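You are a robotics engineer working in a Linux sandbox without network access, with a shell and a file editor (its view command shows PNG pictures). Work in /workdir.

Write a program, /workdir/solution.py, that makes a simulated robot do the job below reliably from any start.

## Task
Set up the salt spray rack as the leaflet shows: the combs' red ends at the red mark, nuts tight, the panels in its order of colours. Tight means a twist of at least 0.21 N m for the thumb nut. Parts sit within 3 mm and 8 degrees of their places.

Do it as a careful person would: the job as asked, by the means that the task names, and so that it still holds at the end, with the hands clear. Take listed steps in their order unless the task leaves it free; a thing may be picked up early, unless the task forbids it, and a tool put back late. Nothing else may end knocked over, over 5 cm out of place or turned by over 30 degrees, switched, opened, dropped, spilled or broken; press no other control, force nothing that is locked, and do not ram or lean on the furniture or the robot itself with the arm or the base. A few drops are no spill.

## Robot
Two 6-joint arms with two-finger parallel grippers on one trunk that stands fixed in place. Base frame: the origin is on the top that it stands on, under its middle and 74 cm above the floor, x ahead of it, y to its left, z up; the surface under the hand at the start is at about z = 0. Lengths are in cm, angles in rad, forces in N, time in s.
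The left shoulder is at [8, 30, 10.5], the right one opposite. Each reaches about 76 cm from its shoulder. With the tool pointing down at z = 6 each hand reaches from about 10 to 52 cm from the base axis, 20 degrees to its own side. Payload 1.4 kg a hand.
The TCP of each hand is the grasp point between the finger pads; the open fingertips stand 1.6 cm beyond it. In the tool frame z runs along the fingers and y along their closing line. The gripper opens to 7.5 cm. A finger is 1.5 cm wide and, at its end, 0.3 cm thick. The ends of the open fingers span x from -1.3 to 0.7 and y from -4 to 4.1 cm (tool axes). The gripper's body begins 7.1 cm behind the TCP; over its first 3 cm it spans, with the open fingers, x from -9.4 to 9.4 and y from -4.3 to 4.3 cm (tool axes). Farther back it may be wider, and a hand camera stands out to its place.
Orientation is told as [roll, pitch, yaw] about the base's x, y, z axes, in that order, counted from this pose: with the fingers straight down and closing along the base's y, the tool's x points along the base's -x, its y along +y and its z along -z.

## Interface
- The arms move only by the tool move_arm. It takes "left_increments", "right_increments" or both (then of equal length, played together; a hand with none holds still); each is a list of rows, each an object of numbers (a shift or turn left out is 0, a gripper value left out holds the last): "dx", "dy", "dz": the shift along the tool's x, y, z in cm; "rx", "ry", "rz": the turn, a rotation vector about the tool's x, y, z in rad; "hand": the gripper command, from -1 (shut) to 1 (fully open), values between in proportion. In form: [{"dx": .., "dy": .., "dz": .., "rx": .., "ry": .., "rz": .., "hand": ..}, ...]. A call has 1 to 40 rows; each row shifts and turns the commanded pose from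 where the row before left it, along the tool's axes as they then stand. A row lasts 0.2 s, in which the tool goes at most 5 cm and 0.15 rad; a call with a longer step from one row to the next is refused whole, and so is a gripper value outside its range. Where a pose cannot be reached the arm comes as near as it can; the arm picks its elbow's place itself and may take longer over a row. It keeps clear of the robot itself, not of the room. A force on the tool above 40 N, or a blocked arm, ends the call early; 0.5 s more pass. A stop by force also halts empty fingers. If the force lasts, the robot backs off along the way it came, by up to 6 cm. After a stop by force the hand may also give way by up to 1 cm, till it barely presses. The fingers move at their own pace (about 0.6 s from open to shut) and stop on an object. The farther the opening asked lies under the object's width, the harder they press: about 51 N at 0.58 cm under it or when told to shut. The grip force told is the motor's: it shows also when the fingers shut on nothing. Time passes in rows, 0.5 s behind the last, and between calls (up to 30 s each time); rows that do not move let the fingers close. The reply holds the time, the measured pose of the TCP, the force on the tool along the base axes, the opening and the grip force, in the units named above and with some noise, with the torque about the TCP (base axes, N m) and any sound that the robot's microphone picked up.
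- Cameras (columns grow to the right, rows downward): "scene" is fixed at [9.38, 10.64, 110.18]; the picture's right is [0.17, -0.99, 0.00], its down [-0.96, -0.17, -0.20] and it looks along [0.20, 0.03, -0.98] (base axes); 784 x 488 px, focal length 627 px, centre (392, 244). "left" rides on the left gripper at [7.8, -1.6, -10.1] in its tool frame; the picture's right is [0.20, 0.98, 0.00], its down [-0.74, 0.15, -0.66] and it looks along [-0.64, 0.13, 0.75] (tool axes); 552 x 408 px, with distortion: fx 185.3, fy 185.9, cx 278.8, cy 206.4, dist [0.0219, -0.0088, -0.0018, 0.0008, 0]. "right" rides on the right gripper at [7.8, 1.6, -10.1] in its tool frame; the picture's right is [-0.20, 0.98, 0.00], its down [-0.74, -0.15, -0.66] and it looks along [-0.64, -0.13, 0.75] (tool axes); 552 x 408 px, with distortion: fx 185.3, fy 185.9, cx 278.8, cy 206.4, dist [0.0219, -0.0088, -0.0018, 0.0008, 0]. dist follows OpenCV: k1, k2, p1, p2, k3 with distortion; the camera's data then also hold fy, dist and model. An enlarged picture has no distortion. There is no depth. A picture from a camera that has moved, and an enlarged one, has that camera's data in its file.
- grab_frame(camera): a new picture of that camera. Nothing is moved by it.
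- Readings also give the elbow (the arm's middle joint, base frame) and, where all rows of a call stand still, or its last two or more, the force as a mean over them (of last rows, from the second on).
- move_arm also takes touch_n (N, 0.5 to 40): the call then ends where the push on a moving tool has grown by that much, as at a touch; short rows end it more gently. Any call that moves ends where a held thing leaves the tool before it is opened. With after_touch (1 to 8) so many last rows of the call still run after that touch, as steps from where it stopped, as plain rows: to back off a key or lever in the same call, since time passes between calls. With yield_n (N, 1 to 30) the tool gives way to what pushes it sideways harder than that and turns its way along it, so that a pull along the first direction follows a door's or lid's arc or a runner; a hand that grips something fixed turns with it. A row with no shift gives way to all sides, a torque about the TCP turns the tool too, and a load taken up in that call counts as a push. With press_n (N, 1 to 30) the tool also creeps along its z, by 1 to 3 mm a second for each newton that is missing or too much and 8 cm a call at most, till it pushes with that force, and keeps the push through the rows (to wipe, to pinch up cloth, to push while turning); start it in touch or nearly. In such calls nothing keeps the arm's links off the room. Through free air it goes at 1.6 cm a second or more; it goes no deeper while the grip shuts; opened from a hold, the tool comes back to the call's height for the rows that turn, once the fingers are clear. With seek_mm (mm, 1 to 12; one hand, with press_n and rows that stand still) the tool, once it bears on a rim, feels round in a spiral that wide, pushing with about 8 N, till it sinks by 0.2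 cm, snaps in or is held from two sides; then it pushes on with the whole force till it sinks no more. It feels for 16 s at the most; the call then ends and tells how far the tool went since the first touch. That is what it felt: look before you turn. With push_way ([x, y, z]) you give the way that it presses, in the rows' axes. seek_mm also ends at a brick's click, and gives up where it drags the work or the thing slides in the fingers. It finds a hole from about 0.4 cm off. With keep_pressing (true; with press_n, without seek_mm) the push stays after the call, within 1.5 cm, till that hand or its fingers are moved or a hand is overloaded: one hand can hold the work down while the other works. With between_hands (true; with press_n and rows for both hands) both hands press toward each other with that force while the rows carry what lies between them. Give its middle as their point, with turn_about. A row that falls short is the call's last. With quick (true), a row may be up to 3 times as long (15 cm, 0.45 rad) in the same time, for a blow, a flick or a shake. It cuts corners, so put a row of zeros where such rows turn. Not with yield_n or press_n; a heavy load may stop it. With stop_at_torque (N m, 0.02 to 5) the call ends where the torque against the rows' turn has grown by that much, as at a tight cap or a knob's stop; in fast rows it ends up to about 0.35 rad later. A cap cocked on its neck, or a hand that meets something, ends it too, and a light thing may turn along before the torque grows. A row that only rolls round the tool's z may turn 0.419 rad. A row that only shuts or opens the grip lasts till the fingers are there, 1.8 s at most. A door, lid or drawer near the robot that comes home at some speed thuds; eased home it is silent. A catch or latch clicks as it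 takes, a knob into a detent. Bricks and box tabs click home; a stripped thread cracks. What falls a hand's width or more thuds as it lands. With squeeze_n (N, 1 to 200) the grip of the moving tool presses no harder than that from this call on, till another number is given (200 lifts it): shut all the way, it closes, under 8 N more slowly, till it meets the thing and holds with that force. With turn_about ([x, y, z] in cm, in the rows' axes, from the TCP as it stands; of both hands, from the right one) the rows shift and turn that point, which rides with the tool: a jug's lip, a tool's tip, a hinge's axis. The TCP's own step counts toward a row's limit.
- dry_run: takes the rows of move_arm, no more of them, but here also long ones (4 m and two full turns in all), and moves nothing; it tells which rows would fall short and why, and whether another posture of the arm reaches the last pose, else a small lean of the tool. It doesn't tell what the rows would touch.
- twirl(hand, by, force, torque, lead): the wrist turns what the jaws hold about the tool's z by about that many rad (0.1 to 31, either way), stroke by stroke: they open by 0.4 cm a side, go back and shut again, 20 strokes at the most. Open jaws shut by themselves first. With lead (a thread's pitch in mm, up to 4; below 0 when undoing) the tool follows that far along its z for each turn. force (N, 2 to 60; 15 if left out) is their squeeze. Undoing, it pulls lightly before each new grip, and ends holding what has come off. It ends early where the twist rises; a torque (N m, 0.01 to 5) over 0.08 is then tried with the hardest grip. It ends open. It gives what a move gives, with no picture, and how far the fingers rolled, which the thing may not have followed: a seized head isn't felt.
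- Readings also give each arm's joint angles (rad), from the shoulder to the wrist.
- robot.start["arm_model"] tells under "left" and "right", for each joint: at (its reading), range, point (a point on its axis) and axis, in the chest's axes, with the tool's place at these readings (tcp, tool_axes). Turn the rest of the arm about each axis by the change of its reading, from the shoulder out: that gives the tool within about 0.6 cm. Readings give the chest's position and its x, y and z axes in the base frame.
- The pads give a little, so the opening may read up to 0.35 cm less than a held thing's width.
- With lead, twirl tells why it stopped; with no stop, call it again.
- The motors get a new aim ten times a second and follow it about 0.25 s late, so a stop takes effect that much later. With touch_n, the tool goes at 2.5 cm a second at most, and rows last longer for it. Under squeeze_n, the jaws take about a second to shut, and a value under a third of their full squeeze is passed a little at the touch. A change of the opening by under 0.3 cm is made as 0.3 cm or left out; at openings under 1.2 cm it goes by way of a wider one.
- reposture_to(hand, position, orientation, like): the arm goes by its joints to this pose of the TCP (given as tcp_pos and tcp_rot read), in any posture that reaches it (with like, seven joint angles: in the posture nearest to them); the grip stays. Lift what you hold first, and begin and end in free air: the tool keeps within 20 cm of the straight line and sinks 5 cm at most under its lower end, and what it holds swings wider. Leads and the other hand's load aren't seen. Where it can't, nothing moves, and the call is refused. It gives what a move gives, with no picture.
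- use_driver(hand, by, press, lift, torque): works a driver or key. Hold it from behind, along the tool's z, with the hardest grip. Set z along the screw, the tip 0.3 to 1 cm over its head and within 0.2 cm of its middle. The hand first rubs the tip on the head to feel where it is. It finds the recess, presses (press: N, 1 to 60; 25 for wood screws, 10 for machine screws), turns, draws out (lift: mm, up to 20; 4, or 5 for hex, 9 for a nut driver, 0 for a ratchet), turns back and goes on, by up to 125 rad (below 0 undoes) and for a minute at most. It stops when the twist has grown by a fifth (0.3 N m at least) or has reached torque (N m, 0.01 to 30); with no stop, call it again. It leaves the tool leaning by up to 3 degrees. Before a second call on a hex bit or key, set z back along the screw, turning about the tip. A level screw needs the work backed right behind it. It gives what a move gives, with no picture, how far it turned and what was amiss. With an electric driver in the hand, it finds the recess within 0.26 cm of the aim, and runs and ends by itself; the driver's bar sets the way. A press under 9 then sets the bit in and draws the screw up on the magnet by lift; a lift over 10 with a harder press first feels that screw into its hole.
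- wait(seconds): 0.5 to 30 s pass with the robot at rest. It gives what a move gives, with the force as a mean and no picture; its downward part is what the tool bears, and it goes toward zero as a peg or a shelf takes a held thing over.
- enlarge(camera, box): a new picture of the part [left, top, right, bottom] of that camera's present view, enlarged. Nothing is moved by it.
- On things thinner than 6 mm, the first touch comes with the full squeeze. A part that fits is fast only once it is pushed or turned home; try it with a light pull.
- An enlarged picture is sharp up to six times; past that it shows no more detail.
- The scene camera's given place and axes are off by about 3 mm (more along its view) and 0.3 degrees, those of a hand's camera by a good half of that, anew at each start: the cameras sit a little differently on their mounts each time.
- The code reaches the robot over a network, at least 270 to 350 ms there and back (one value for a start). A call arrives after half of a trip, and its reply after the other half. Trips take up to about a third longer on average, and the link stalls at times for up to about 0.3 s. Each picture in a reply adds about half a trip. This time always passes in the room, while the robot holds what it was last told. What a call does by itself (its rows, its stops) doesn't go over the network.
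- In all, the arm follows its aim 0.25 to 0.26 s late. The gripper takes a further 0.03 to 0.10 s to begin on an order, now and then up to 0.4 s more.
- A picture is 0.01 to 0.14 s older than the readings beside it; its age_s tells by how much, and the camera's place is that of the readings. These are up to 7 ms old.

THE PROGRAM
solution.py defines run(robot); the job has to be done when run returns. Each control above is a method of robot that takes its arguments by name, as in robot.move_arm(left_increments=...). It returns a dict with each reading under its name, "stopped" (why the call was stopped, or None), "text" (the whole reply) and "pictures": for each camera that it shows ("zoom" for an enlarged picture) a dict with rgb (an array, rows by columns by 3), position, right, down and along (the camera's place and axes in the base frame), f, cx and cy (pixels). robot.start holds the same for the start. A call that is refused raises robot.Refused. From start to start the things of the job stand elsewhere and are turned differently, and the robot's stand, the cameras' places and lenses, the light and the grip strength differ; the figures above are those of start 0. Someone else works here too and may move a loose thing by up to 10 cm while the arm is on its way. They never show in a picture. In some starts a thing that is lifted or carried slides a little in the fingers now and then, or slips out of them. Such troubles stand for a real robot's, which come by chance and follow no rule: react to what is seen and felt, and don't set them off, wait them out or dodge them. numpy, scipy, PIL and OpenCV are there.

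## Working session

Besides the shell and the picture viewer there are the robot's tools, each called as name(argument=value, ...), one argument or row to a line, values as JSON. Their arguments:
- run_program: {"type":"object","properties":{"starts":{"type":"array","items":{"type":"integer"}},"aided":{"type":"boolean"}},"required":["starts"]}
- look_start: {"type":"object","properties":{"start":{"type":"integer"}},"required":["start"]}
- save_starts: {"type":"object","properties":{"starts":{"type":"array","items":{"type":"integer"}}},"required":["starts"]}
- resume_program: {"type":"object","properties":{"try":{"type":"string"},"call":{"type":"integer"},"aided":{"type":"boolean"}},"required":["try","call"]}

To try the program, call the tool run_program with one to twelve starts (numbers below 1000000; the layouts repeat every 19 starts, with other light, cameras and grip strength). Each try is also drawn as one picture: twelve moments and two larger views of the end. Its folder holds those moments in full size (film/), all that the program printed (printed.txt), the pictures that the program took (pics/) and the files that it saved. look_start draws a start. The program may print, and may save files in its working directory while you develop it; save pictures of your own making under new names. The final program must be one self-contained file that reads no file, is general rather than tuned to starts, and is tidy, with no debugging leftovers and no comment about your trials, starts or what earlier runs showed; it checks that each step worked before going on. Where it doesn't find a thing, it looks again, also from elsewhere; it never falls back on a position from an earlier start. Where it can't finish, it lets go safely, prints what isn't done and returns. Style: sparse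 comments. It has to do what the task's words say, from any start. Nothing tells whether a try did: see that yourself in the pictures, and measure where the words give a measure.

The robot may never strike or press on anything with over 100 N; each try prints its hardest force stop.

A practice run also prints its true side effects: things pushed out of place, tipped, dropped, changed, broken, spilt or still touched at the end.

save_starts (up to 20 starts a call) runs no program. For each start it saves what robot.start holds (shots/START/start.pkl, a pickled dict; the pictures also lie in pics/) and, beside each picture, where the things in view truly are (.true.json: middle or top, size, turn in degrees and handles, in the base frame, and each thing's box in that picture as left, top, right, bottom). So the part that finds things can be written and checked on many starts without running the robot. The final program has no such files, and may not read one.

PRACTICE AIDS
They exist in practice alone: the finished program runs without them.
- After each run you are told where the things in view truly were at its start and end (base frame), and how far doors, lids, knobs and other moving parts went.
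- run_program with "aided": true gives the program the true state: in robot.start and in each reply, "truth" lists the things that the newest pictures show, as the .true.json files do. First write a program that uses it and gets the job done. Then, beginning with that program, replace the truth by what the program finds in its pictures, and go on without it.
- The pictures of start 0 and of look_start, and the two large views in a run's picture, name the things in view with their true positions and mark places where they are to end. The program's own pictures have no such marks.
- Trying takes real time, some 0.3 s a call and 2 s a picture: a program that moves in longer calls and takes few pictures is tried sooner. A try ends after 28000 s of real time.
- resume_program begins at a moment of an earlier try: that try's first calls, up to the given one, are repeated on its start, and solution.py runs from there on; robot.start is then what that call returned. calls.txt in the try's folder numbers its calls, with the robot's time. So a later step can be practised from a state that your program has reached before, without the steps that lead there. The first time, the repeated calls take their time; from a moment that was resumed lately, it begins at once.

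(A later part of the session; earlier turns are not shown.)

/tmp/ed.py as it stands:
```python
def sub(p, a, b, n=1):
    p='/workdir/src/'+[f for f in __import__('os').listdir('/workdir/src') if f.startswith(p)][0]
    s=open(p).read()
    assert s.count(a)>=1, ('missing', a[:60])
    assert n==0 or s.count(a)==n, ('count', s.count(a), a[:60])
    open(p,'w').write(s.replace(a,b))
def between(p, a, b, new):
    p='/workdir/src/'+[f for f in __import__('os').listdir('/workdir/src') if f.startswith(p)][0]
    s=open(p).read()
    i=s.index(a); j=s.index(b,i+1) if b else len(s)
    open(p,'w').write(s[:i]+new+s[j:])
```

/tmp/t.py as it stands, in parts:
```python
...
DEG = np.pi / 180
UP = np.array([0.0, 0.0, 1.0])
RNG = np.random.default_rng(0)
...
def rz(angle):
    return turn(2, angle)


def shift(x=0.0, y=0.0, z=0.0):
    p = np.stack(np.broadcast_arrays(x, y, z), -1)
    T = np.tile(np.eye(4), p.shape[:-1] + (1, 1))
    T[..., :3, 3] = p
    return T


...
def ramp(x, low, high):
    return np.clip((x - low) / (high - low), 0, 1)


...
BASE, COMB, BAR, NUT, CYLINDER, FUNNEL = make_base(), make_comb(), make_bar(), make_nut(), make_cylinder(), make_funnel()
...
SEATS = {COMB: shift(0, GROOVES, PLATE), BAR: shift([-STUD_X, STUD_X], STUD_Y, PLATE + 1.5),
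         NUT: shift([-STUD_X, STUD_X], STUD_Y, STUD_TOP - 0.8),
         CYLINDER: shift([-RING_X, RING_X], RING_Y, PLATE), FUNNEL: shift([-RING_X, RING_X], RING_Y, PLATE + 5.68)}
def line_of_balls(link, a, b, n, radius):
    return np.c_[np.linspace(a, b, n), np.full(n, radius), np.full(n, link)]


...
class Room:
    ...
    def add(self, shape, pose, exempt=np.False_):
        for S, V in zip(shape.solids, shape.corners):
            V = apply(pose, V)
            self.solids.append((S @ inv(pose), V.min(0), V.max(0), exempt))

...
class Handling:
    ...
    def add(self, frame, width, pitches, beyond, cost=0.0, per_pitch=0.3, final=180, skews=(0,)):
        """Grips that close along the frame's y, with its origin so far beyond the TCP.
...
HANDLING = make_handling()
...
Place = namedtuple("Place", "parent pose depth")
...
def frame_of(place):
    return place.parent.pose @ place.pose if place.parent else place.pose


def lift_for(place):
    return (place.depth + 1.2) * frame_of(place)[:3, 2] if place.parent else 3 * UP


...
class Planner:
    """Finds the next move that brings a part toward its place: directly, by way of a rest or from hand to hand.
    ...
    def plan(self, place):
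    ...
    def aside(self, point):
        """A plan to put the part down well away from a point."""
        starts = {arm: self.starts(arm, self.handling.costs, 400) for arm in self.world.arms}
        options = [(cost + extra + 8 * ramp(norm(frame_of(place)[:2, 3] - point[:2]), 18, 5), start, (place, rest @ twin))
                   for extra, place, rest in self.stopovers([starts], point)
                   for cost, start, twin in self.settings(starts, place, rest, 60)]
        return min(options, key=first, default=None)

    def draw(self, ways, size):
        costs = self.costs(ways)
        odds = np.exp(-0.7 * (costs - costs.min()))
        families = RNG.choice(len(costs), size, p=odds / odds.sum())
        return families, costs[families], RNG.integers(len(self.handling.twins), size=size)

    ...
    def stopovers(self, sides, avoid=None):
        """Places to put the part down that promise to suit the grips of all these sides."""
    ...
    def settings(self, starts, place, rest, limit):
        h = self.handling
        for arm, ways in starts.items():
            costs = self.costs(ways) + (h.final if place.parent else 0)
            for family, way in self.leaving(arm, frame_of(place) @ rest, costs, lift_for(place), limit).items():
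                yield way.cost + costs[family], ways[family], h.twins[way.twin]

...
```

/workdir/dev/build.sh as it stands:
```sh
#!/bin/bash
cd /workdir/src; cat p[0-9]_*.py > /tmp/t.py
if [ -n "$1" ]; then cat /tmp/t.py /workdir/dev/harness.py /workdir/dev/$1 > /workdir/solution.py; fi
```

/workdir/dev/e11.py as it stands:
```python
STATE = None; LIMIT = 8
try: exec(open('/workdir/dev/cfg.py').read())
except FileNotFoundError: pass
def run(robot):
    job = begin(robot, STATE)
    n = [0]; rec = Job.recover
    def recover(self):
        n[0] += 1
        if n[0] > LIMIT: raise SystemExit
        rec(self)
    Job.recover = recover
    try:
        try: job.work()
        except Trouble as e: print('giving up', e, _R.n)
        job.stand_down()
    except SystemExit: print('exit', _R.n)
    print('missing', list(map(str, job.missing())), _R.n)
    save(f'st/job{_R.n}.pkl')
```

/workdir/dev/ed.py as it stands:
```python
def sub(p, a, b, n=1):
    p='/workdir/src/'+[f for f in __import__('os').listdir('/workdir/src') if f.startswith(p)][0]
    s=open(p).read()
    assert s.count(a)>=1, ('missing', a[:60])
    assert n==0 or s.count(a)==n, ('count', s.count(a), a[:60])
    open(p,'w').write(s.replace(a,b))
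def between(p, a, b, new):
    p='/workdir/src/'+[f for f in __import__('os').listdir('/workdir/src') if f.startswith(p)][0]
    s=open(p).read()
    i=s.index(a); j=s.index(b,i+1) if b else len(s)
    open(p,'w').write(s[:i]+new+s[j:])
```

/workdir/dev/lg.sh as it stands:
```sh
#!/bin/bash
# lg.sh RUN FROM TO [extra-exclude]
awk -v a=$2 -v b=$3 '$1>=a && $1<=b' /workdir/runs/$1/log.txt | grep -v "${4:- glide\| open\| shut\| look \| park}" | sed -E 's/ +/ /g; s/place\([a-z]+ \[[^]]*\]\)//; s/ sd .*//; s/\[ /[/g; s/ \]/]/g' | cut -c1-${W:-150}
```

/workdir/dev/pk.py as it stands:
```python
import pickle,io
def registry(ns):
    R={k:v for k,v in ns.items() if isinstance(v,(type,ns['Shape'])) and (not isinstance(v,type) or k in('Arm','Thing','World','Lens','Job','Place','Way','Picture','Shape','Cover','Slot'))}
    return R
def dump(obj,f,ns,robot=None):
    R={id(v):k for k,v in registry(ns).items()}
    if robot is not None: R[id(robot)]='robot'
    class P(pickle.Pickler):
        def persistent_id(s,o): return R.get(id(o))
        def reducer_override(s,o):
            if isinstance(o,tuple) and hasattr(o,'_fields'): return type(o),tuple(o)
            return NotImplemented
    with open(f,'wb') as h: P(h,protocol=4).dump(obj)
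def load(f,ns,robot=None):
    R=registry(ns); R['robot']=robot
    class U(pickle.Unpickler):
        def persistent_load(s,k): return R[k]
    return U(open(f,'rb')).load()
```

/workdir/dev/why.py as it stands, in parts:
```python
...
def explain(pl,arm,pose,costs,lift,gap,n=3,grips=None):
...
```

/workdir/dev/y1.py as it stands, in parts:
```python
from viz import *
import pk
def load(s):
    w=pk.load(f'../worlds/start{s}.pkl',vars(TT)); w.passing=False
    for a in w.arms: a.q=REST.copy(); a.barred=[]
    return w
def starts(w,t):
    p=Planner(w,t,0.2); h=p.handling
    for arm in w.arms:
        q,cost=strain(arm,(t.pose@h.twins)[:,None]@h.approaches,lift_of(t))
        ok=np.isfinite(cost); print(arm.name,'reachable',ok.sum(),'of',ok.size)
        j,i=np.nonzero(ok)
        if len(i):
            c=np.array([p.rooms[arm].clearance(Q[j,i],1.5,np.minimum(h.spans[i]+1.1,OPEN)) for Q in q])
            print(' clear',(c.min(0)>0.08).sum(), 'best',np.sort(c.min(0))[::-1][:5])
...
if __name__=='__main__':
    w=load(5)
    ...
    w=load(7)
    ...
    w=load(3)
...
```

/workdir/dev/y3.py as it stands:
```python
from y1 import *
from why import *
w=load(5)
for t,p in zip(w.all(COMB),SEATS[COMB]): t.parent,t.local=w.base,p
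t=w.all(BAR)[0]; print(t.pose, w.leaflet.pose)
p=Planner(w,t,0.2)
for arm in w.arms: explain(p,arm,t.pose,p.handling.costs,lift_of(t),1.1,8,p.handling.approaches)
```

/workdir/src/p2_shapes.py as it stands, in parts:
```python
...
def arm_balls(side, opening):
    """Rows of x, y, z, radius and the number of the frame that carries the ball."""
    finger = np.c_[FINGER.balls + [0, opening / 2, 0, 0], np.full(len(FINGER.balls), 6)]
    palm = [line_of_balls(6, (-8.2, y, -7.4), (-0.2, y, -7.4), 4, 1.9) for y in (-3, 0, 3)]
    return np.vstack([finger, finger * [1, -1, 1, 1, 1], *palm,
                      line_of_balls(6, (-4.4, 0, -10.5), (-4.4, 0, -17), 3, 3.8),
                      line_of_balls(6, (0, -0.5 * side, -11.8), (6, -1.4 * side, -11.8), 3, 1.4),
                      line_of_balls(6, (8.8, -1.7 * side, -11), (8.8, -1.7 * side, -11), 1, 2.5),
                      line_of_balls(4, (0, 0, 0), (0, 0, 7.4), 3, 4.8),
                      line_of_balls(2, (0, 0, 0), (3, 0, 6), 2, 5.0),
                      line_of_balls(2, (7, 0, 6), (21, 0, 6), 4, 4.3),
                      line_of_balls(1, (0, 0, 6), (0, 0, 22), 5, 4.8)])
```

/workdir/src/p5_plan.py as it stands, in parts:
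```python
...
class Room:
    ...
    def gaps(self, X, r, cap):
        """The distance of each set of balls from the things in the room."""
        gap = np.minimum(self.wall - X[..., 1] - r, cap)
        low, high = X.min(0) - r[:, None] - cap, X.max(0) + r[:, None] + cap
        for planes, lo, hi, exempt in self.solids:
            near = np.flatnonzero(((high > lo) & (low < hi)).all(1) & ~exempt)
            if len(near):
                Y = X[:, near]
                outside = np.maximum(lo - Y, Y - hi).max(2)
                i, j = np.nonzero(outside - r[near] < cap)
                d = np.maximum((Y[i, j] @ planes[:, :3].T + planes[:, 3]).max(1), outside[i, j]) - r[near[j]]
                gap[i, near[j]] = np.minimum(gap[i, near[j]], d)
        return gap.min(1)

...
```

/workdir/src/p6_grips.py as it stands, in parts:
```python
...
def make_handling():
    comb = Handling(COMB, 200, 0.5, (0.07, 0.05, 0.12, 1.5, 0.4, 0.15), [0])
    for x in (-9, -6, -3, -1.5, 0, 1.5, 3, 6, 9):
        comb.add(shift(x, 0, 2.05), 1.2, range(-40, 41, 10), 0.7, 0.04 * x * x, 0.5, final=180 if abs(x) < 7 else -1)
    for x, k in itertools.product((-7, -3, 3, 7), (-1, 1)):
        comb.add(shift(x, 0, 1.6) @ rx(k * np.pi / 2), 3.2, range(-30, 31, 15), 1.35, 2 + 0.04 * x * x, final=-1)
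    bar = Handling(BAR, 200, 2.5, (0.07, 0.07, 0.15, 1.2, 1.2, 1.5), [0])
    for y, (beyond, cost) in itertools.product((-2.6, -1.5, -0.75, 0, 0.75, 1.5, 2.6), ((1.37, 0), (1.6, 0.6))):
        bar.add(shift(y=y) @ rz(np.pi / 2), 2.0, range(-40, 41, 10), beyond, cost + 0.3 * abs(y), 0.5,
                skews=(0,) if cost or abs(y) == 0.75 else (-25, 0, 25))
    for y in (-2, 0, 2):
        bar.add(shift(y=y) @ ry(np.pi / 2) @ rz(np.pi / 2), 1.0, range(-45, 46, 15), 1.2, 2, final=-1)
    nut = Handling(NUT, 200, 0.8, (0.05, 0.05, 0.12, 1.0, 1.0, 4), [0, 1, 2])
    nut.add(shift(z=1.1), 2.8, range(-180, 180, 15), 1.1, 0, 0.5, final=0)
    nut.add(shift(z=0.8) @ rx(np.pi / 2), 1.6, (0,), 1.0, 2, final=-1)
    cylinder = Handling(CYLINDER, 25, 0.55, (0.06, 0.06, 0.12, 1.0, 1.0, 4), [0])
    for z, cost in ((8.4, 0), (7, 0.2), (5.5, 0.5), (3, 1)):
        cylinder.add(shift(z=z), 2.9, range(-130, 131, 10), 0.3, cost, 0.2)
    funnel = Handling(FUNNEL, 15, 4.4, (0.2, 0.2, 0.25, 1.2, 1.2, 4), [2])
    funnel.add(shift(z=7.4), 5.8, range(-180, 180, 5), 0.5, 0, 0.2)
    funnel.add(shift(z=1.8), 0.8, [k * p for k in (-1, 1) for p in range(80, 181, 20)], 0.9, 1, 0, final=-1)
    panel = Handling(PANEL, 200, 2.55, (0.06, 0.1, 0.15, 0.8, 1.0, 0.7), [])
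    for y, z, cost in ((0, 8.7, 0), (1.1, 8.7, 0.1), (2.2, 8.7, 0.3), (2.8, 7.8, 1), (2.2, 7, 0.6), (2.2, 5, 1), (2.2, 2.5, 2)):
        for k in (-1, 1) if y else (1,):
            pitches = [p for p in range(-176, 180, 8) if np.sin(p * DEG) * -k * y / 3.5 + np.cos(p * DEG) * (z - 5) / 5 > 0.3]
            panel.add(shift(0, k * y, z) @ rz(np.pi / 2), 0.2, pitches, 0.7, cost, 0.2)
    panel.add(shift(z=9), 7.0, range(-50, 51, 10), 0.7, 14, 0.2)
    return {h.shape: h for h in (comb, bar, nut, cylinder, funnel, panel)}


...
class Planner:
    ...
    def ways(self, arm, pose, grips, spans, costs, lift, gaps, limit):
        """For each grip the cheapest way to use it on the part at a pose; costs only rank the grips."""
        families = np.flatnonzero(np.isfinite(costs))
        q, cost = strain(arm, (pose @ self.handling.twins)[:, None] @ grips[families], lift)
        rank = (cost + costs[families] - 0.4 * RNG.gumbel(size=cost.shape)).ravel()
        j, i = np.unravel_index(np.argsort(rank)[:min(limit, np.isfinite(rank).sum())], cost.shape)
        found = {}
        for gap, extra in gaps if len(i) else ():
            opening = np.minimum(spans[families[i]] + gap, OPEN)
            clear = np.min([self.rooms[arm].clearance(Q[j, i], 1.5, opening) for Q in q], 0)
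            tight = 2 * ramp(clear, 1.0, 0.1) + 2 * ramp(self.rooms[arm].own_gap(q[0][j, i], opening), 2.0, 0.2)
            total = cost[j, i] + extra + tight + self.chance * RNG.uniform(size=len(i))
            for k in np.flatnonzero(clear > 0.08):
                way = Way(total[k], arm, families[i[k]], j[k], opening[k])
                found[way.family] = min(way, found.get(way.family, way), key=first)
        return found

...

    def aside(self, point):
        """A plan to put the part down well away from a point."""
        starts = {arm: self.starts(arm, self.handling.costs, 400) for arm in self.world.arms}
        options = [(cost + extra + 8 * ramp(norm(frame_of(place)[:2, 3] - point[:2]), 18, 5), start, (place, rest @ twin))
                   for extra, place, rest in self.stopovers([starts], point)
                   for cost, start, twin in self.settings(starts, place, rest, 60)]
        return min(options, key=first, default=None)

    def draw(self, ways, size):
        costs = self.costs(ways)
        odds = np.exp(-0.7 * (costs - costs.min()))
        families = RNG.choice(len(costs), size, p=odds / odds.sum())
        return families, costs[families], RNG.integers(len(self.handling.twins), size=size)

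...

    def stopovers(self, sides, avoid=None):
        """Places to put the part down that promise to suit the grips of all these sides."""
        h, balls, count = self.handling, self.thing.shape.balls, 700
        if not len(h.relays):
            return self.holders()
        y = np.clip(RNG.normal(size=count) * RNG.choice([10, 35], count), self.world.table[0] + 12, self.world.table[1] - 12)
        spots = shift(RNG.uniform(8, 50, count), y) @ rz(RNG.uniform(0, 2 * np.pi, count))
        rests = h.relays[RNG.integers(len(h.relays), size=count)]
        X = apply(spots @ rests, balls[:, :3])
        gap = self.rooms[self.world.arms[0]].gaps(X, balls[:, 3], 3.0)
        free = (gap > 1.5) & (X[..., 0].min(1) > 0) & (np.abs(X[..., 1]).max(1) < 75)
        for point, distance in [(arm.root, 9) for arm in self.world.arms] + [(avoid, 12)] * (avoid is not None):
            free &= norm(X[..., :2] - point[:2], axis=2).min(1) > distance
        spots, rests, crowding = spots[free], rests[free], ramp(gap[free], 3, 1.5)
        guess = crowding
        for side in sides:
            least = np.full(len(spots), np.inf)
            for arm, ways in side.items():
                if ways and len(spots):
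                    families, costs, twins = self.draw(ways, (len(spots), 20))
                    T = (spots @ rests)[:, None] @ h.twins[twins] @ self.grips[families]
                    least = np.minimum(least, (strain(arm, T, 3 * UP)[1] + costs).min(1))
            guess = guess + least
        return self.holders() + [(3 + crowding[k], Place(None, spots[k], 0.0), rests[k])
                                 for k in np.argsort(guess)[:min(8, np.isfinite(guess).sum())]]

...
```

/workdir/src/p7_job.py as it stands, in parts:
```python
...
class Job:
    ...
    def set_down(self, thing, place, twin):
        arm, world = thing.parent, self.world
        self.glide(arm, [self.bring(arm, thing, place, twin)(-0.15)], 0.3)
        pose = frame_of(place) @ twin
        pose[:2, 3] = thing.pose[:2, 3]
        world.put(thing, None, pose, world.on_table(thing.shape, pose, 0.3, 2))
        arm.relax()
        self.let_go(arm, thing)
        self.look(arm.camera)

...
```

View /workdir/view/s.png

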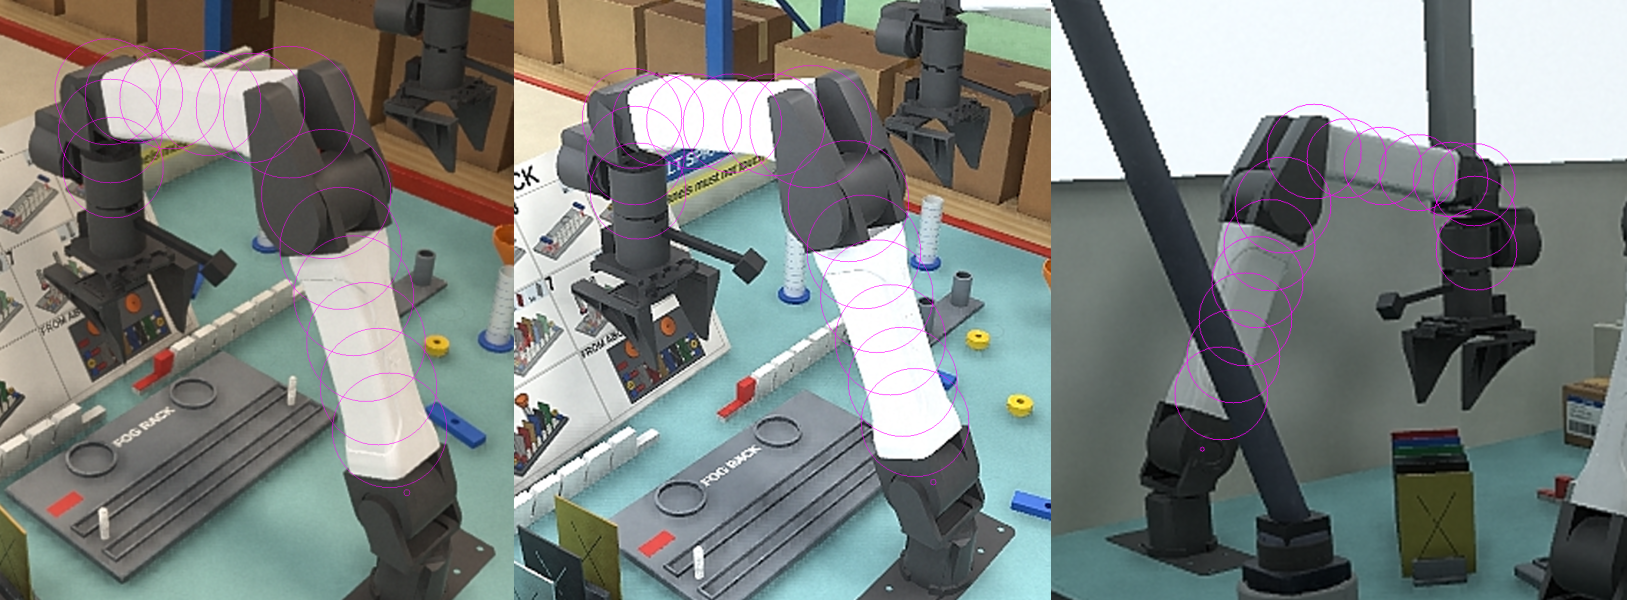

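```bash
cd /workdir/dev; export OMP_NUM_THREADS=1 OPENBLAS_NUM_THREADS=1; python - <<'E'
from ed import *
sub('p2',"line_of_balls(1, (0, 0, 6), (0, 0, 22), 5, 4.8)","line_of_balls(1, (0, 0, 6), (0, 0, 22), 6, 4.0)")
sub('p5',"""                outside = np.maximum(lo - Y, Y - hi).max(2)
""","""                out = np.maximum(lo - Y, Y - hi)
                outside = norm(np.maximum(out, 0), axis=2) + np.minimum(out.max(2), 0)
""")
between('p6',"    for y, (beyond, cost) in itertools.product((-2.6,","    for y in (-2, 0, 2):","""    for y, pitch, (beyond, cost) in itertools.product((-2.6, -1.5, -0.75, 0, 0.75, 1.5, 2.6), range(-40, 41, 10), ((1.37, 0), (1.6, 0.6))):
        bar.add(shift(y=y) @ rz(np.pi / 2), 2.0, [pitch], beyond + 0.55 * abs(np.tan(pitch * DEG)), cost + 0.3 * abs(y), 0.6,
                skews=(0,) if cost or abs(y) == 0.75 else (-25, 0, 25))
""")
E
grep -n "for y in (-2, 0, 2)" -B4 -A2 ../src/p6*; ./build.sh; python y3.py 2>&1 | grep left | cut -c1-200 | head -3; python y4.py | head -18 | sed 's/np.float64//g'; timeout 500 python t13.py 5 7 1 11 15 17 18
```

```text
37-    bar = Handling(BAR, 200, 2.5, (0.07, 0.07, 0.15, 1.2, 1.2, 1.5), [0])
38-    for y, pitch, (beyond, cost) in itertools.product((-2.6, -1.5, -0.75, 0, 0.75, 1.5, 2.6), range(-40, 41, 10), ((1.37, 0), (1.6, 0.6))):
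39-        bar.add(shift(y=y) @ rz(np.pi / 2), 2.0, [pitch], beyond + 0.55 * abs(np.tan(pitch * DEG)), cost + 0.3 * abs(y), 0.6,
40-                skews=(0,) if cost or abs(y) == 0.75 else (-25, 0, 25))
41:    for y in (-2, 0, 2):
42-        bar.add(shift(y=y) @ ry(np.pi / 2) @ rz(np.pi / 2), 1.0, range(-45, 46, 15), 1.2, 2, final=-1)
43-    nut = Handling(NUT, 200, 0.8, (0.05, 0.05, 0.12, 1.0, 1.0, 4), [0, 1, 2])
      left fam 133 clear [0.9  0.72 1.11] q [-25.  44. -26. -47.  -4.  -3.] z [ 0.41 -0.28 -0.87] {}
      left fam 298 clear [0.9  0.72 1.11] q [-25.  44. -26. -47.  -4.  -3.] z [ 0.41 -0.28 -0.87] {}
      left fam 69 clear [0.91 0.54 1.5 ] q [-25.  35.  -7. -68.  -5.  -2.] z [ 0.53 -0.36 -0.77] {'leaflet0@[-0.2, 3.0, -7.4]L6': 0.54}
left starts []
  ends [-95, -90, -85, -80, -75, -70, -65, -60, -55, -50, -45]
  ends []
  stand []
  stand []
right starts [(-110, (5.8)), (-105, (5.8)), (-100, (5.8)), (-95, (5.8))]
  ends [-65, -60, -55, -50, -45, -40, -35, -30, -25, -20, -15, -10, 25, 30, 35, 40, 45]
  ends [-55, -50, -45, -40, -35, -30, -25, -20, -15, 25, 30, 35, 40]
  stand [-75, -70, -65, -60, -55, -50, -45, -40, -35, -30, -25, -20, -15, -10, 10, 15, 20, 25, 30, 35, 40, 45, 50, 55, 60, 65, 70, 75]
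  stand [-75, -70, -65, -60, -55, -50, -45, -40, -35, -30, -25, -20, -15, -10, -5, 0, 5, 10, 15, 20, 25, 30, 35, 40, 45, 50, 55, 60, 65, 70, 75]
None
None
None
None
None
None
      right fam 11 clear [0.13 0.33 0.19] q [-49.  46. -25. -48. -29. -66.] z [-0.15 -0.59 -0.79] {'panel19@[0.0, 0.0, 6.0]L1': 0.13, 'funnel4@[0.1, 0.2, 0.7]L6': 0.55}
      right fam 12 clear [0.13 0.34 0.16] q [-51.  47. -28. -45. -23. -65.] z [-0.1  -0.53 -0.84] {'panel19@[0.0, 0.0, 6.0]L1': 0.13, 'funnel4@[0.1, 0.2, 0.7]L6': 0.55}
5 5s L1 L2 L3 bar:L12s L0 L0 L2 L2 L3 L1 pan:L9>baL1 L1 L1 R3 L1 L3
7 7s R1 L4 R2 bar:R11>R3 R0 R0 R2 pan:R9>baR3 pan:R9>baR4 pan:R10>baR2 R1 R1 R0 R1 R1 fun:FAIL
1 7s L1 R4 bar:R7>L3 bar:R11s nut:R3>L0 R4 L2 L4 L2 L2 L2 L2 L2 R1 L1 R1
11 6s R2 R2 R3 bar:[funnel]R6>stR8>R2 R0 R0 R2 R2 pan:R7>baR1 R0 pan:L10>blR1 R1 R0 R0 R1 R1
15 5s R3 com:L5>L1 R2 R4 R0 R1 L0 L0 L0 L0 L0 L0 R0 L1 R1 R1
17 5s L2 L3 L3 bar:L15h L1 L2 L3 L3 L3 L2 L2 L2 L1 R1 L1 L2
18 4s L1 L2 L2 bar:L7 L0 L0 L2 L1 L1 L1 L1 L1 L0 L1 L1 L1
```

```bash
cd /workdir/dev; export OMP_NUM_THREADS=1 OPENBLAS_NUM_THREADS=1; python - <<'E'
from ed import *
sub('p6',"(0.2, 0.2, 0.25, 1.2, 1.2, 4), [2])","(0.2, 0.2, 0.25, 1.2, 1.2, 4), [1, 2])")
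E
./build.sh;  python y4.py | sed -n 11,16p | sed 's/np.float64//g'; timeout 500 python t13.py 7 7 7 11
```

```text
((7.944303941496849), 'right', -95, <class 'numpy.ndarray'>)
((8.127735385294537), 'right', -95, <class 'numpy.ndarray'>)
((8.087241649258475), 'right', -95, <class 'numpy.ndarray'>)
((8.59095201601638), 'right', -100, <class 'numpy.ndarray'>)
((9.789768592095614), 'right', -100, <class 'numpy.ndarray'>)
((8.306690352650982), 'right', -100, <class 'numpy.ndarray'>)
7 6s R1 L4 R2 bar:R11>R3 R0 R0 R2 pan:R9>baR3 pan:R9>baR4 pan:R10>baR2 R1 R1 R0 R1 R1 fun:R8>R2
7 7s R1 L4 R2 bar:R11>R3 R0 R0 R2 pan:R9>baR3 pan:R9>baR4 pan:R10>baR2 R1 R1 R0 R1 R1 fun:R8>R2
7 7s R1 L4 R2 bar:R11>R3 R0 R0 R2 pan:R9>baR3 pan:R9>baR4 pan:R10>baR2 R1 R1 R0 R1 R1 fun:R9>R2
11 7s R1 R2 R3 bar:[funnel]R4>R9>R2 R0 R0 R2 R2 pan:R7>baR0 R0 pan:L10>blR1 R1 R0 R0 R1 R3
```

```bash
cd /workdir/dev; export OMP_NUM_THREADS=1 OPENBLAS_NUM_THREADS=1; cat lk.py | head -40; ./lg.sh 034_start19 150 175 | head -50; ./lg.sh 034_start27 1280 1305 | head -40
```

```text
from viz import *
import pk,json,os
def state(run,n):
    j=pk.load(f'../runs/{run}/st/look{n}.pkl',vars(TT)); j.world.P=j.world.P.astype(float); return j
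def data(run,n):
    L=sorted(glob.glob(f'../runs/{run}/pics/*.json')); base=int(open(f'../runs/{run}/calls.txt').readline().split()[0])
    looks=sorted(int(f.split('look')[-1][:-4]) for f in glob.glob(f'../runs/{run}/st/look*.pkl'))
    L=[f for f in L if not f.split('/')[-1].startswith('000')]; L.sort(key=lambda f:int(f.split('/')[-1].split('_')[0]))
    f=L[len(L)-len(looks)+looks.index(n)]; d=json.load(open(f)); d['rgb']=cv2.imread(f[:-4]+'png')[:,:,::-1].copy(); return d
def picture(run,n):
    j=state(run,n); w=j.world; d=data(run,n)
    eye=min(w.cameras.values(),key=lambda c:norm((c.lens.given if c.parent is None else c.parent.tool(c.parent.q)@c.mount)[:3,3]-d['position']))
    p=Picture(d,eye)
    if eye.parent: eye.parent.note(eye.parent.q,p.given@inv(eye.mount))
    w.age(); return j,p
if __name__=='__main__':
    ims=[]; run=sys.argv[1]
    for a in sys.argv[2:]:
        raw=a.endswith('r'); n=int(a.rstrip('rb')); j,p=picture(run,n)
        if not raw and not a.endswith('b'): j.world.review(p)
        im=overlay(j.world,p,552/p.size[0]) if not raw else cv2.resize(p.rgb,None,fx=552/p.size[0],fy=552/p.size[0]); cv2.putText(im,a,(4,16),0,0.6,(255,255,0),2); ims.append(im)
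    tile(ims,2)
 150 210s plan bar12 None
 150 210s recover
 151 211s plan bar12 None
 151 211s recover
 152 213s plan bar12 None
 152 213s recover
 153 214s plan bar12 None
 153 214s recover
 154 216s plan bar12 None
1282 1599s travel right [14.13 -8.23 9.55] [53. -5. 26. -16. 1. -68.]
1292 1609s settle 0.86
1295 1613s check_hold right
1296 1613s plan bar12 None
```

```bash
cd /workdir/dev; export OMP_NUM_THREADS=1 OPENBLAS_NUM_THREADS=1; ./lg.sh 034_start19 95 151 'settle|look ' | cut -c1-170 | tail -32; ls ../runs/034_start19/st/job*; ./lg.sh 034_start27 1225 1330 'settle|look |watch' | cut -c1-170 | tail -30; ls ../runs/034_start27/st/job* | tail -30 | tr '\n' ' '
```

```text
 125 167s hand_over* bar12 [10.79 -1.72 34.56] way(0.0 left f34 t2 o4.0)
 125 167s park left
 127 174s travel right [10.88 -1.85 34.42] [51. -34. 19. -43. 37. -78.]
 127 174s check_hold right
 128 174s grasp bar12 way(0.0 left f34 t2 o4.0)
 129 176s open 4.00 -> 4.06
 131 185s travel left [9.33 3.56 31.92] [-82. -56. 79. -144. -18. -77.]
 132 185s look left {bar12:True}
 133 185s look left zoom {bar12:True}
 135 188s glide left [8.97 1.81 32.03] [-85. -48. 78. -149. -14. -78.]
 136 188s look left zoom {bar12:True}
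 138 192s glide left [8.77 0.78 33.51] [-86. -45. 74. -149. -13. -80.]
 139 193s settle 0.74
 140 194s shut 200 -> 1.91
 140 194s let_go right bar12
 141 195s open 4.81 -> 4.80
 143 198s glide right [11.02 -4.97 36.16] [42. -36. 14. -34. 44. -72.]
 143 198s check_hold left
 144 198s park right
 146 204s travel right [24.06 -30.03 24.67] [-1. -28. 8. -8. 0. 0.]
 146 204s plan bar12 None
 146 204s recover
 147 205s plan bar12 None
 147 205s recover
 148 207s plan bar12 None
 148 207s recover
 149 208s plan bar12 None
 149 208s recover
 150 210s plan bar12 None
 150 210s recover
 151 211s plan bar12 None
 151 211s recover
../runs/034_start19/st/job0.pkl
../runs/034_start19/st/job109.pkl
../runs/034_start19/st/job125.pkl
../runs/034_start19/st/job154.pkl
../runs/034_start19/st/job27.pkl
../runs/034_start19/st/job40.pkl
../runs/034_start19/st/job68.pkl
../runs/034_start19/st/job81.pkl
1266 1577s insert TROUBLE the right arm would fall short
1266 1577s recover
1267 1578s plan bar12 [9.45 way(0.0 right f28 t0 o0.0) [place(None [11.32 -8.21 0.]) [0. 0. 0.5]]]
1267 1578s set_down* bar12 place(None [11.32 -8.21 0.]) [0. 0. 0.5]
1267 1578s bring right bar12 place(None [11.32 -8.21 0.]) [0. 0. 0.5]
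1267 1578s park left
1269 1584s travel right [13.41 -9.35 5.3] [53. -8. 39. -28. 1. -69.]
1270 1584s look right {base1:True block2:True comb7:True nut9:True bar11:True bar12:True stand13:True gold panel19:True}
1272 1588s glide right [13.26 -9.38 2.18] [54. -7. 45. -37. 1. -69.]
1274 1590s glide right [13.93 -8.29 2.26] [54. -5. 43. -39. 1. -70.]
1275 1591s let_go right bar12
1276 1592s open 4.77 -> 4.77
1278 1594s glide right [14.48 -8.71 7.23] [51. -10. 36. -27. 2. -68.]
1279 1594s look right {base1:True block2:True cylinder5:False comb7:True comb8:True nut9:True bar12:True stand13:True gold panel19:True}
1279 1594s plan bar12 [4.04 way(0.9 right f385 t3 o4.0) [[0. 0. 0.]]]
1279 1594s pick* bar12 way(0.9 right f385 t3 o4.0)
1279 1594s park left
1279 1594s grasp bar12 way(0.9 right f385 t3 o4.0)
1280 1596s open 4.00 -> 3.96
1282 1599s travel right [14.13 -8.23 9.55] [53. -5. 26. -16. 1. -68.]
1283 1599s look right {base1:True block2:True cylinder5:True comb7:True comb8:True nut9:True bar12:True stand13:True black panel18:True gold panel19:T
1284 1599s look right zoom {bar12:True}
1286 1604s glide right [13.37 -8.55 3.08] [54. -2. 39. -32. 1. -69.]
1287 1604s look right zoom {bar12:True}
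1289 1606s glide right [13.67 -8.49 1.65] [54. -1. 40. -35. 1. -69.]
1292 1609s settle 0.86
1293 1611s shut 200 -> 1.89
1295 1613s glide right [14.5 -8.07 6.11] [53. -5. 34. -27. 2. -68.]
1295 1613s check_hold right
1296 1613s plan bar12 None
../runs/034_start27/st/job0.pkl ../runs/034_start27/st/job1164.pkl ../runs/034_start27/st/job1176.pkl ../runs/034_start27/st/job1201.pkl ../runs/034_start27/st/job1220.pkl ../runs/034_start27/st/job1240.pkl ../runs/034_start27/st/job1267.pkl ../runs/034_start27/st/job1279.pkl ../runs/034_start27/st/job1296.pkl ../runs/034_start27/st/job221.pkl ../runs/034_start27/st/job32.pkl ../runs/034_start27/st/job454.pkl ../runs/034_start27/st/job48.pkl ../runs/034_start27/st/job683.pkl ../runs/034_start27/st/job812.pkl ../runs/034_start27/st/job829.pkl ../runs/034_start27/st/job840.pkl ../runs/034_start27/st/job853.pkl ../runs/034_start27/st/job910.pkl ../runs/034_start27/st/job923.pkl ../runs/034_start27/st/job940.pkl ../runs/034_start27/st/job961.pkl ../runs/034_start27/st/job976.pkl 
```

```bash
cd /workdir/dev; export OMP_NUM_THREADS=1 OPENBLAS_NUM_THREADS=1; cat > y7.py <<'E'
from why import *
import pk
for f in ('034_start19/st/job154','034_start27/st/job1296'):
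    j=pk.load(f'../runs/{f}.pkl',vars(TT)); w=j.world; w.P=w.P.astype(float)
    arm=[a for a in w.arms if a.held][0]; t=arm.held; h=HANDLING[t.shape]; arm.family=0
    print(f,arm.name,'grip',inv(t.local).round(2), 'barred',len(arm.barred))
    p=Planner(w,t,0.2)
    pose=[s for s in SEATS[BAR] if not any(np.allclose(x.pose,s) for x in j.placed.values())][0]
    place=Place(w.base,pose,2.5); print(frame_of(place)[:3,3])
    only=np.where(np.arange(len(h.costs))==0,0,np.inf)
    explain(p,arm,frame_of(place),only,lift_for(place),0.6)
    for k in range(3):
        r=p.plan(place); print('plan',r and r[0], r and type(r[2][1]).__name__); r=p.aside(t.last[:3,3]); print('aside',r and r[0])
    starts={a:p.starts(a,h.costs,400) for a in w.arms}
    for extra,pl,rest in p.stopovers([starts],t.last[:3,3])[:4]:
        print(pl.pose[:3,3]); explain(p,arm,frame_of(pl)@rest,only,3*UP,0.6,1)
E
python y7.py
```

```text
034_start19/st/job154 left grip [[-0.    1.   -0.03  0.02]
 [ 0.99 -0.   -0.17 -2.44]
 [-0.17 -0.03 -0.98  1.31]
 [ 0.    0.    0.    1.  ]] barred 0
[25.02 32.7   2.91]
      left fam 0 clear [-0.38  1.39  1.5 ] q [  7.  -9.  41. -42.  -4. -10.] z [ 0.17 -0.05 -0.99] {'comb8@[0.4, -0.4, -0.3]L6': -0.38, 'base1@[0.5, 0.2, 1.5]L6': 0.56}
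plan None None
aside None
plan None None
aside None
plan None None
aside None
[43.34 40.41  0.  ]
      left fam 0 clear [0.02 1.5  1.5 ] q [ 15.  34.  -6. -38.  -5. -17.] z [ 0.17 -0.04 -0.98] {'table@[0.5, 0.2, 1.5]': 0.02}
[44.4   6.25  0.  ]
      left fam 0 clear [0.02 1.5  1.5 ] q [-28.  45. -25. -29.   6.  53.] z [ 0.17  0.04 -0.98] {'table@[0.5, 0.2, 1.5]': 0.02}
[47.01 29.31  0.  ]
      left fam 0 clear [0.02 1.5  1.5 ] q [ -3.  38. -14. -33.  -8. -32.] z [ 0.11 -0.13 -0.98] {'table@[0.5, 0.2, 1.5]': 0.02}
[10.76 13.43  0.  ]
      left fam 0 clear [0.02 1.5  1.5 ] q [-64. -16.  52. -45.   5.  51.] z [ 0.16 -0.08 -0.98] {'table@[0.5, 0.2, 1.5]': 0.02}
034_start27/st/job1296 right grip [[ 0.   -1.   -0.04  0.03]
 [-1.   -0.   -0.03  2.72]
 [ 0.03  0.04 -1.    1.24]
 [ 0.    0.    0.    1.  ]] barred 2
[ 17.92 -32.03   2.93]
      right fam 0 clear [-0.36  1.45  1.5 ] q [-15.  -8.  41. -28.   2.  -1.] z [-0.02  0.05 -1.  ] {'comb8@[0.4, 0.4, -0.3]L6': -0.36, 'base1@[0.5, -0.2, 1.5]L6': 0.53}
plan None None
aside None
plan None None
aside None
plan None None
aside None
[ 16.62 -49.93   0.  ]
      right fam 0 clear [-0.01  1.5   1.5 ] q [-41.   0.  39. -34.  -2.  86.] z [-0.05  0.01 -1.  ] {'table@[-0.6, -0.2, 1.5]': -0.01}
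[ 19.26 -44.33   0.  ]
      right fam 0 clear [-0.01  1.5   1.5 ] q [-26.  -1.  41. -33.  -1.  71.] z [-0.05  0.01 -1.  ] {'table@[-0.6, -0.2, 1.5]': -0.01}
[ 38.23 -33.14   0.  ]
      right fam 0 clear [-0.01  1.5   1.5 ] q [  6.  21.  15. -29.  -1.  89.] z [-0.04 -0.03 -1.  ] {'table@[-0.6, -0.2, 1.5]': -0.01}
[ 42.5  -22.77   0.  ]
      right fam 0 clear [-0.01  1.5   1.5 ] q [ -2.  25.   9. -33.   1. -95.] z [ 0.04  0.02 -1.  ] {'table@[-0.6, -0.2, 1.5]': -0.01}
```

```bash
cd /workdir/dev; export OMP_NUM_THREADS=1 OPENBLAS_NUM_THREADS=1; python - <<'E'
from ed import *
sub('p6',"""            tight = 2 * ramp(clear, 1.0, 0.1)""","""            clear += 0.2 * (arm is self.holder) * (families[i] == arm.family)
            tight = 2 * ramp(clear, 1.0, 0.1)""")
between('p6',"    def aside(self, point):","    def draw(self, ways, size):",'''    def aside(self, point):
        """A plan to put the part down well away from a point; one in hand may have to be let go a little above the table."""
        starts = {arm: self.starts(arm, self.handling.costs, 400) for arm in self.world.arms}
        for height in (0, 0.5, 1.2) if self.holder else (0,):
            options = [(cost + extra + 8 * ramp(norm(frame_of(place)[:2, 3] - point[:2]), 18, 5), start, (place, rest @ twin))
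                       for extra, place, rest in self.stopovers([starts], point, height)
                       for cost, start, twin in self.settings(starts, place, rest, 60)]
            if options:
                return min(options, key=first)
        return None

''')
sub('p6',"def stopovers(self, sides, avoid=None):","def stopovers(self, sides, avoid=None, height=0):")
sub('p6',"spots = shift(RNG.uniform(8, 50, count), y) @","spots = shift(RNG.uniform(8, 50, count), y, height) @")
sub('p7',"""        pose = frame_of(place) @ twin
        pose[:2, 3] = thing.pose[:2, 3]
""","""        pose = shift(z=-place.pose[2, 3]) @ place.pose @ twin
        pose[:2, 3] = thing.pose[:2, 3]
""")
E
./build.sh; sed -i 's/arm.family=0/arm.family=1/' y7.py; python y7.py | grep -E "^plan|^aside"; cat cfg.py; cat e23.py; cat fin.py | head -40
```

```text
plan 3.2782897315354225 ndarray
aside 6.281228649846587
plan 3.389571005210879 ndarray
aside 6.303969924890298
plan 3.348099367909768 ndarray
aside 6.3022761678986114
plan 4.686485452209607 ndarray
aside 6.349144607208342
plan 4.6769361821772835 ndarray
aside 6.39746364525674
plan 4.744414871702222 ndarray
aside 6.364448378267266
STATE=None
STATE = None
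exec(open('/workdir/dev/cfg.py').read())
def run(robot):
    job = begin(robot, STATE)
    n = [0]; rec = Job.recover
    def recover(self):
        n[0] += 1
        if n[0] > 3: raise SystemExit
        rec(self)
    Job.recover = recover
    try:
        for shape in (CYLINDER, FUNNEL): job.fit_all(shape)
        job.inspect(); job.stand_down()
    except SystemExit: print('exit', _R.n)
    except Trouble as e: print('gave up', e, _R.n)
    save(f'st/job{_R.n}.pkl')
from lk import *
for run in sys.argv[1:]:
    f=max(glob.glob(f'../runs/{run}/st/job*.pkl'),key=lambda f:int(f.split('job')[-1][:-4])); j=pk.load(f,vars(TT)); print(run,'base',j.base.pose[:3,3],np.arctan2(j.base.pose[1,0],j.base.pose[0,0])/DEG)
    for t,p in j.placed.items():
        if t.known: d=untwist(j.offset(t,p)); print('  ',t,d[:3],d[3:]/DEG,'middle',middle(t))
```

```bash
cd /workdir/dev; ./build.sh e11.py
```

```text
(no output)
```

run_program(
  starts=[24,26,36],
)

```text
start 24: the program ran to its end; ended at 2224 s after 1545 calls; force stops 0; side effects: none; picture: runs/037_start24/film.png
truly, at the start (base frame, cm): rack base middle [33.4, 31.8, 2.5], turned -89.0 degrees; slotted comb middle [44.5, 47.5, 1.6], turned -90.0 degrees; clamp bar middle [56.0, 6.3, 0.5], turned -149.0 degrees; slotted comb middle [44.5, 12.5, 1.6], turned -90.0 degrees; clamp bar middle [15.6, 7.6, 0.5], turned -100.0 degrees; silver test panel middle [31.8, 63.2, 5.6], turned -96.0 degrees; red test panel middle [33.0, 75.2, 5.6], turned -96.0 degrees; gold test panel middle [31.0, 55.3, 5.6], turned -96.0 degrees; blue test panel middle [32.6, 71.2, 5.6], turned -96.0 degrees; black test panel middle [31.4, 59.6, 5.6], turned -96.0 degrees; green test panel middle [32.2, 67.2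, 5.6], turned -96.0 degrees; fog cylinder middle [55.7, -8.0, 5.0], turned 90.0 degrees; fog funnel middle [27.6, 7.0, 3.9], turned -125.0 degrees; fog cylinder middle [20.7, -9.7, 5.0], turned 162.0 degrees; fog funnel middle [26.4, -21.4, 3.9], turned -77.0 degrees; thumb nut middle [11.2, -1.1, 0.8], turned 84.0 degrees
truly, at the end (base frame, cm): rack base middle [33.3, 32.0, 2.5], turned -89.0 degrees; slotted comb middle [27.4, 31.9, 3.0], turned -89.0 degrees; clamp bar middle [29.9, 18.1, 2.9], turned -89.0 degrees; slotted comb middle [31.8, 32.0, 3.0], turned -89.0 degrees; clamp bar middle [29.3, 45.7, 2.9], turned -90.0 degrees; silver test panel middle [29.4, 40.0, 6.8], turned -89.0 degrees; red test panel middle [29.4, 36.5, 6.8], turned -89.0 degrees; gold test panel middle [29.5, 33.0, 6.8], turned -89.0 degrees; blue test panel middle [29.8, 29.5, 6.8], turned -89.0 degrees; black test panel middle [29.8, 26.0, 6.8], turned -89.0 degrees; green test panel middle [29.7, 22.5, 6.8], turned -89.0 degrees; fog cylinder middle [38.6, 24.6, 6.4], turned 120.0 degrees; fog funnel middle [38.3, 39.5, 11.1], turned 151.0 degrees; fog cylinder middle [38.2, 39.5, 6.4], turned -166.0 degrees; fog funnel middle [38.6, 24.6, 11.0], turned 60.0 degrees; thumb nut middle [29.3, 45.7, 4.2], turned 110.0 degrees
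missing [] 1545

start 26: the program ran to its end; ended at 3488 s after 2397 calls; force stops 0; side effects: none; picture: runs/037_start26/film.png
truly, at the start (base frame, cm): rack base middle [22.1, -24.6, 2.5], turned -92.0 degrees; slotted comb middle [42.4, 6.2, 1.6], turned -109.0 degrees; clamp bar middle [44.8, -66.7, 0.5], turned -70.0 degrees; slotted comb middle [46.5, -32.7, 1.6], turned -91.0 degrees; clamp bar middle [11.1, -60.9, 0.5], turned -67.0 degrees; silver test panel middle [28.3, 5.5, 5.6], turned -79.0 degrees; red test panel middle [26.1, 17.3, 5.6], turned -79.0 degrees; gold test panel middle [29.7, -2.3, 5.6], turned -79.0 degrees; blue test panel middle [26.8, 13.4, 5.6], turned -79.0 degrees; black test panel middle [28.9, 1.9, 5.6], turned -79.0 degrees; green test panel middle [27.5, 9.5, 5.6], turned -79.0 degrees; fog cylinder middle [34.5, -47.8, 5.0], turned -109.0 degrees; fog funnel middle [39.3, -35.4, 3.9], turned -97.0 degrees; fog cylinder middle [31.2, -74.1, 5.0], turned -176.0 degrees; fog funnel middle [41.0, -71.7, 1.6], turned -55.0 degrees; thumb nut middle [6.8, -48.8, 0.8], turned 27.0 degrees
truly, at the end (base frame, cm): rack base middle [22.1, -24.6, 2.5], turned -92.0 degrees; slotted comb middle [16.2, -24.4, 3.0], turned -92.0 degrees; clamp bar middle [17.9, -38.3, 2.9], turned -92.0 degrees; slotted comb middle [20.6, -24.6, 3.0], turned -92.0 degrees; clamp bar middle [18.8, -10.7, 2.9], turned 88.0 degrees; silver test panel middle [18.8, -16.4, 6.8], turned -92.0 degrees; red test panel middle [18.6, -19.9, 6.8], turned -92.0 degrees; gold test panel middle [18.4, -23.4, 6.8], turned -92.0 degrees; blue test panel middle [18.3, -26.9, 6.8], turned -92.0 degrees; black test panel middle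 [18.2, -30.4, 6.8], turned -92.0 degrees; green test panel middle [17.9, -33.9, 6.8], turned -92.0 degrees; fog cylinder middle [27.5, -17.2, 6.4], turned -21.0 degrees; fog funnel middle [27.5, -17.2, 11.1], turned -156.0 degrees; fog cylinder middle [27.0, -32.3, 6.4], turned -130.0 degrees; fog funnel middle [27.0, -32.3, 11.0], turned -41.0 degrees; thumb nut middle [18.9, -10.7, 4.2], turned 2.0 degrees
trying anew: the comb does not go down in its place
trying anew: the comb does not go down in its place
trying anew: the nut does not go down in its place
trying anew: the nut does not go down in its place
trying anew: no clear way for the right arm
trying anew: no clear way for the right arm
trying anew: no clear way for the right arm
trying anew: no clear way for the right arm
missing [] 2397

start 36: the program crashed; ended at 2368 s after 1776 calls; force stops 0; side effects: fog nut0 is still touched; fog cylinder1 is still touched; picture: runs/037_start36/film.png
truly, at the start (base frame, cm): rack base middle [25.5, 25.4, 2.5], turned -82.0 degrees; slotted comb middle [45.9, 47.4, 1.6], turned -100.0 degrees; clamp bar middle [48.3, 13.5, 0.5], turned -3.0 degrees; slotted comb middle [44.2, 5.6, 1.6], turned -92.0 degrees; clamp bar middle [7.1, -9.7, 0.5], turned 123.0 degrees; silver test panel middle [17.4, 54.0, 5.6], turned -88.0 degrees; red test panel middle [17.0, 66.0, 5.6], turned -88.0 degrees; gold test panel middle [17.7, 46.0, 5.6], turned -88.0 degrees; blue test panel middle [17.1, 62.0, 5.6], turned -88.0 degrees; black test panel middle [17.6, 50.3, 5.6], turned -88.0 degrees; green test panel middle [17.3, 58.0, 5.6], turned -88.0 degrees; fog cylinder middle [35.4, 0.6, 5.0], turned 0.0 degrees; fog funnel middle [27.2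, 0.0, 3.9], turned 68.0 degrees; fog cylinder middle [46.1, -23.8, 5.0], turned -55.0 degrees; fog funnel middle [27.4, -19.0, 3.9], turned 102.0 degrees; thumb nut middle [16.1, -1.1, 0.8], turned -160.0 degrees
truly, at the end (base frame, cm): rack base middle [25.3, 25.6, 2.5], turned -82.0 degrees; clamp bar middle [19.7, 38.6, 2.9], turned -82.0 degrees; slotted comb middle [23.8, 25.4, 3.0], turned -82.0 degrees; clamp bar middle [23.6, 11.4, 2.9], turned -82.0 degrees; silver test panel middle [20.5, 33.1, 6.8], turned -82.0 degrees; red test panel middle [20.9, 29.6, 6.8], turned -82.0 degrees; gold test panel middle [21.4, 26.1, 6.8], turned -82.0 degrees; blue test panel middle [22.0, 22.7, 6.8], turned -82.0 degrees; black test panel middle [22.5, 19.2, 6.8], turned -82.0 degrees; green test panel middle [23.0, 15.8, 6.8], turned -82.0 degrees; fog cylinder middle [27.1, 39.5, 3.1], turned 20.0 degrees; fog funnel middle [27.2, 0.0, 3.9], turned 68.0 degrees; fog cylinder middle [31.2, 36.5, 10.5], turned 72.0 degrees; fog funnel middle [27.4, -19.0, 3.9], turned 102.0 degrees; thumb nut middle [19.7, 38.7, 4.2], turned 168.0 degrees; thumb nut middle [23.6, 11.4, 4.2], turned 157.0 degrees
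ode
  File "solution.py", line 2487, in run
    try: job.work()
         ~~~~~~~~^^
  File "solution.py", line 2365, in work
    self.fit_all(shape)
    ~~~~~~~~~~~~^^^^^^^
  File "solution.py", line 2329, in fit_all
    self.deliver([t for t in self.world.all(shape) if t not in self.placed], Place(self.base, pose, HANDLING[shape].depth))
    ~~~~~~~~~~~~^^^^^^^^^^^^^^^^^^^^^^^^^^^^^^^^^^^^^^^^^^^^^^^^^^^^^^^^^^^^^^^^^^^^^^^^^^^^^^^^^^^^^^^^^^^^^^^^^^^^^^^^^^^
  File "solution.py", line 2436, in g
    try: r = f(self, *a, **k)
             ~^^^^^^^^^^^^^^^
  File "solution.py", line 2284, in deliver
    self.advance(parts, place, 0.2 + 0.3 * max(move - 1, 0))
    ~~~~~~~~~~~~^^^^^^^^^^^^^^^^^^^^^^^^^^^^^^^^^^^^^^^^^^^^
  File "solution.py", line 2253, in advance
    self.carry_out(thing, plan)
    ~~~~~~~~~~~~~~^^^^^^^^^^^^^
  File "solution.py", line 2262, in carry_out
    self.insert(thing, where, how)
    ~~~~~~~~~~~^^^^^^^^^^^^^^^^^^^
  File "solution.py", line 2436, in g
    try: r = f(self, *a, **k)
             ~^^^^^^^^^^^^^^^
  File "solution.py", line 2122, in insert
    self.enter(arm, thing, place, goal)
    ~~~~~~~~~~^^^^^^^^^^^^^^^^^^^^^^^^^
  File "solution.py", line 2436, in g
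    try: r = f(self, *a, **k)
             ~^^^^^^^^^^^^^^^
  File "solution.py", line 2062, in enter
    drifts.append(self.touching(arm, thing, place) - aimed)
                  ~~~~~~~~~~~~~^^^^^^^^^^^^^^^^^^^
  File "solution.py", line 2436, in g
    try: r = f(self, *a, **k)
             ~^^^^^^^^^^^^^^^
  File "solution.py", line 2071, in touching
    self.watch(arm, thing, place)
    ~~~~~~~~~~^^^^^^^^^^^^^^^^^^^
  File "solution.py", line 2439, in g
    if after: after(name, self, a, r)
              ~~~~~^^^^^^^^^^^^^^^^^^
  File "solution.py", line 2446, in _off
    d = untwist(job.offset(thing, place)); M, H = job.world.relative(thing, place.parent); sd = np.sqrt(np.abs(np.diag(H @ job.world.P @ H.T)))
                ~~~~~~~~~~^^^^^^^^^^^^^^
  File "solution.py", line 1980, in offset
    M = inv(frame_of(place)) @ thing.pose
            ~~~~~~~~^^^^^^^
  File "solution.py", line 1502, in frame_of
    return place.parent.pose @ place.pose if place.parent else place.pose
           ~~~~~~~~~~~~~~~~~~^~~~~~~~~~~~
ValueError: matmul: Input operand 0 does not have enough dimensions (has 0, gufunc core with signature (n?,k),(k,m?)->(n?,m?) requires 1)
```

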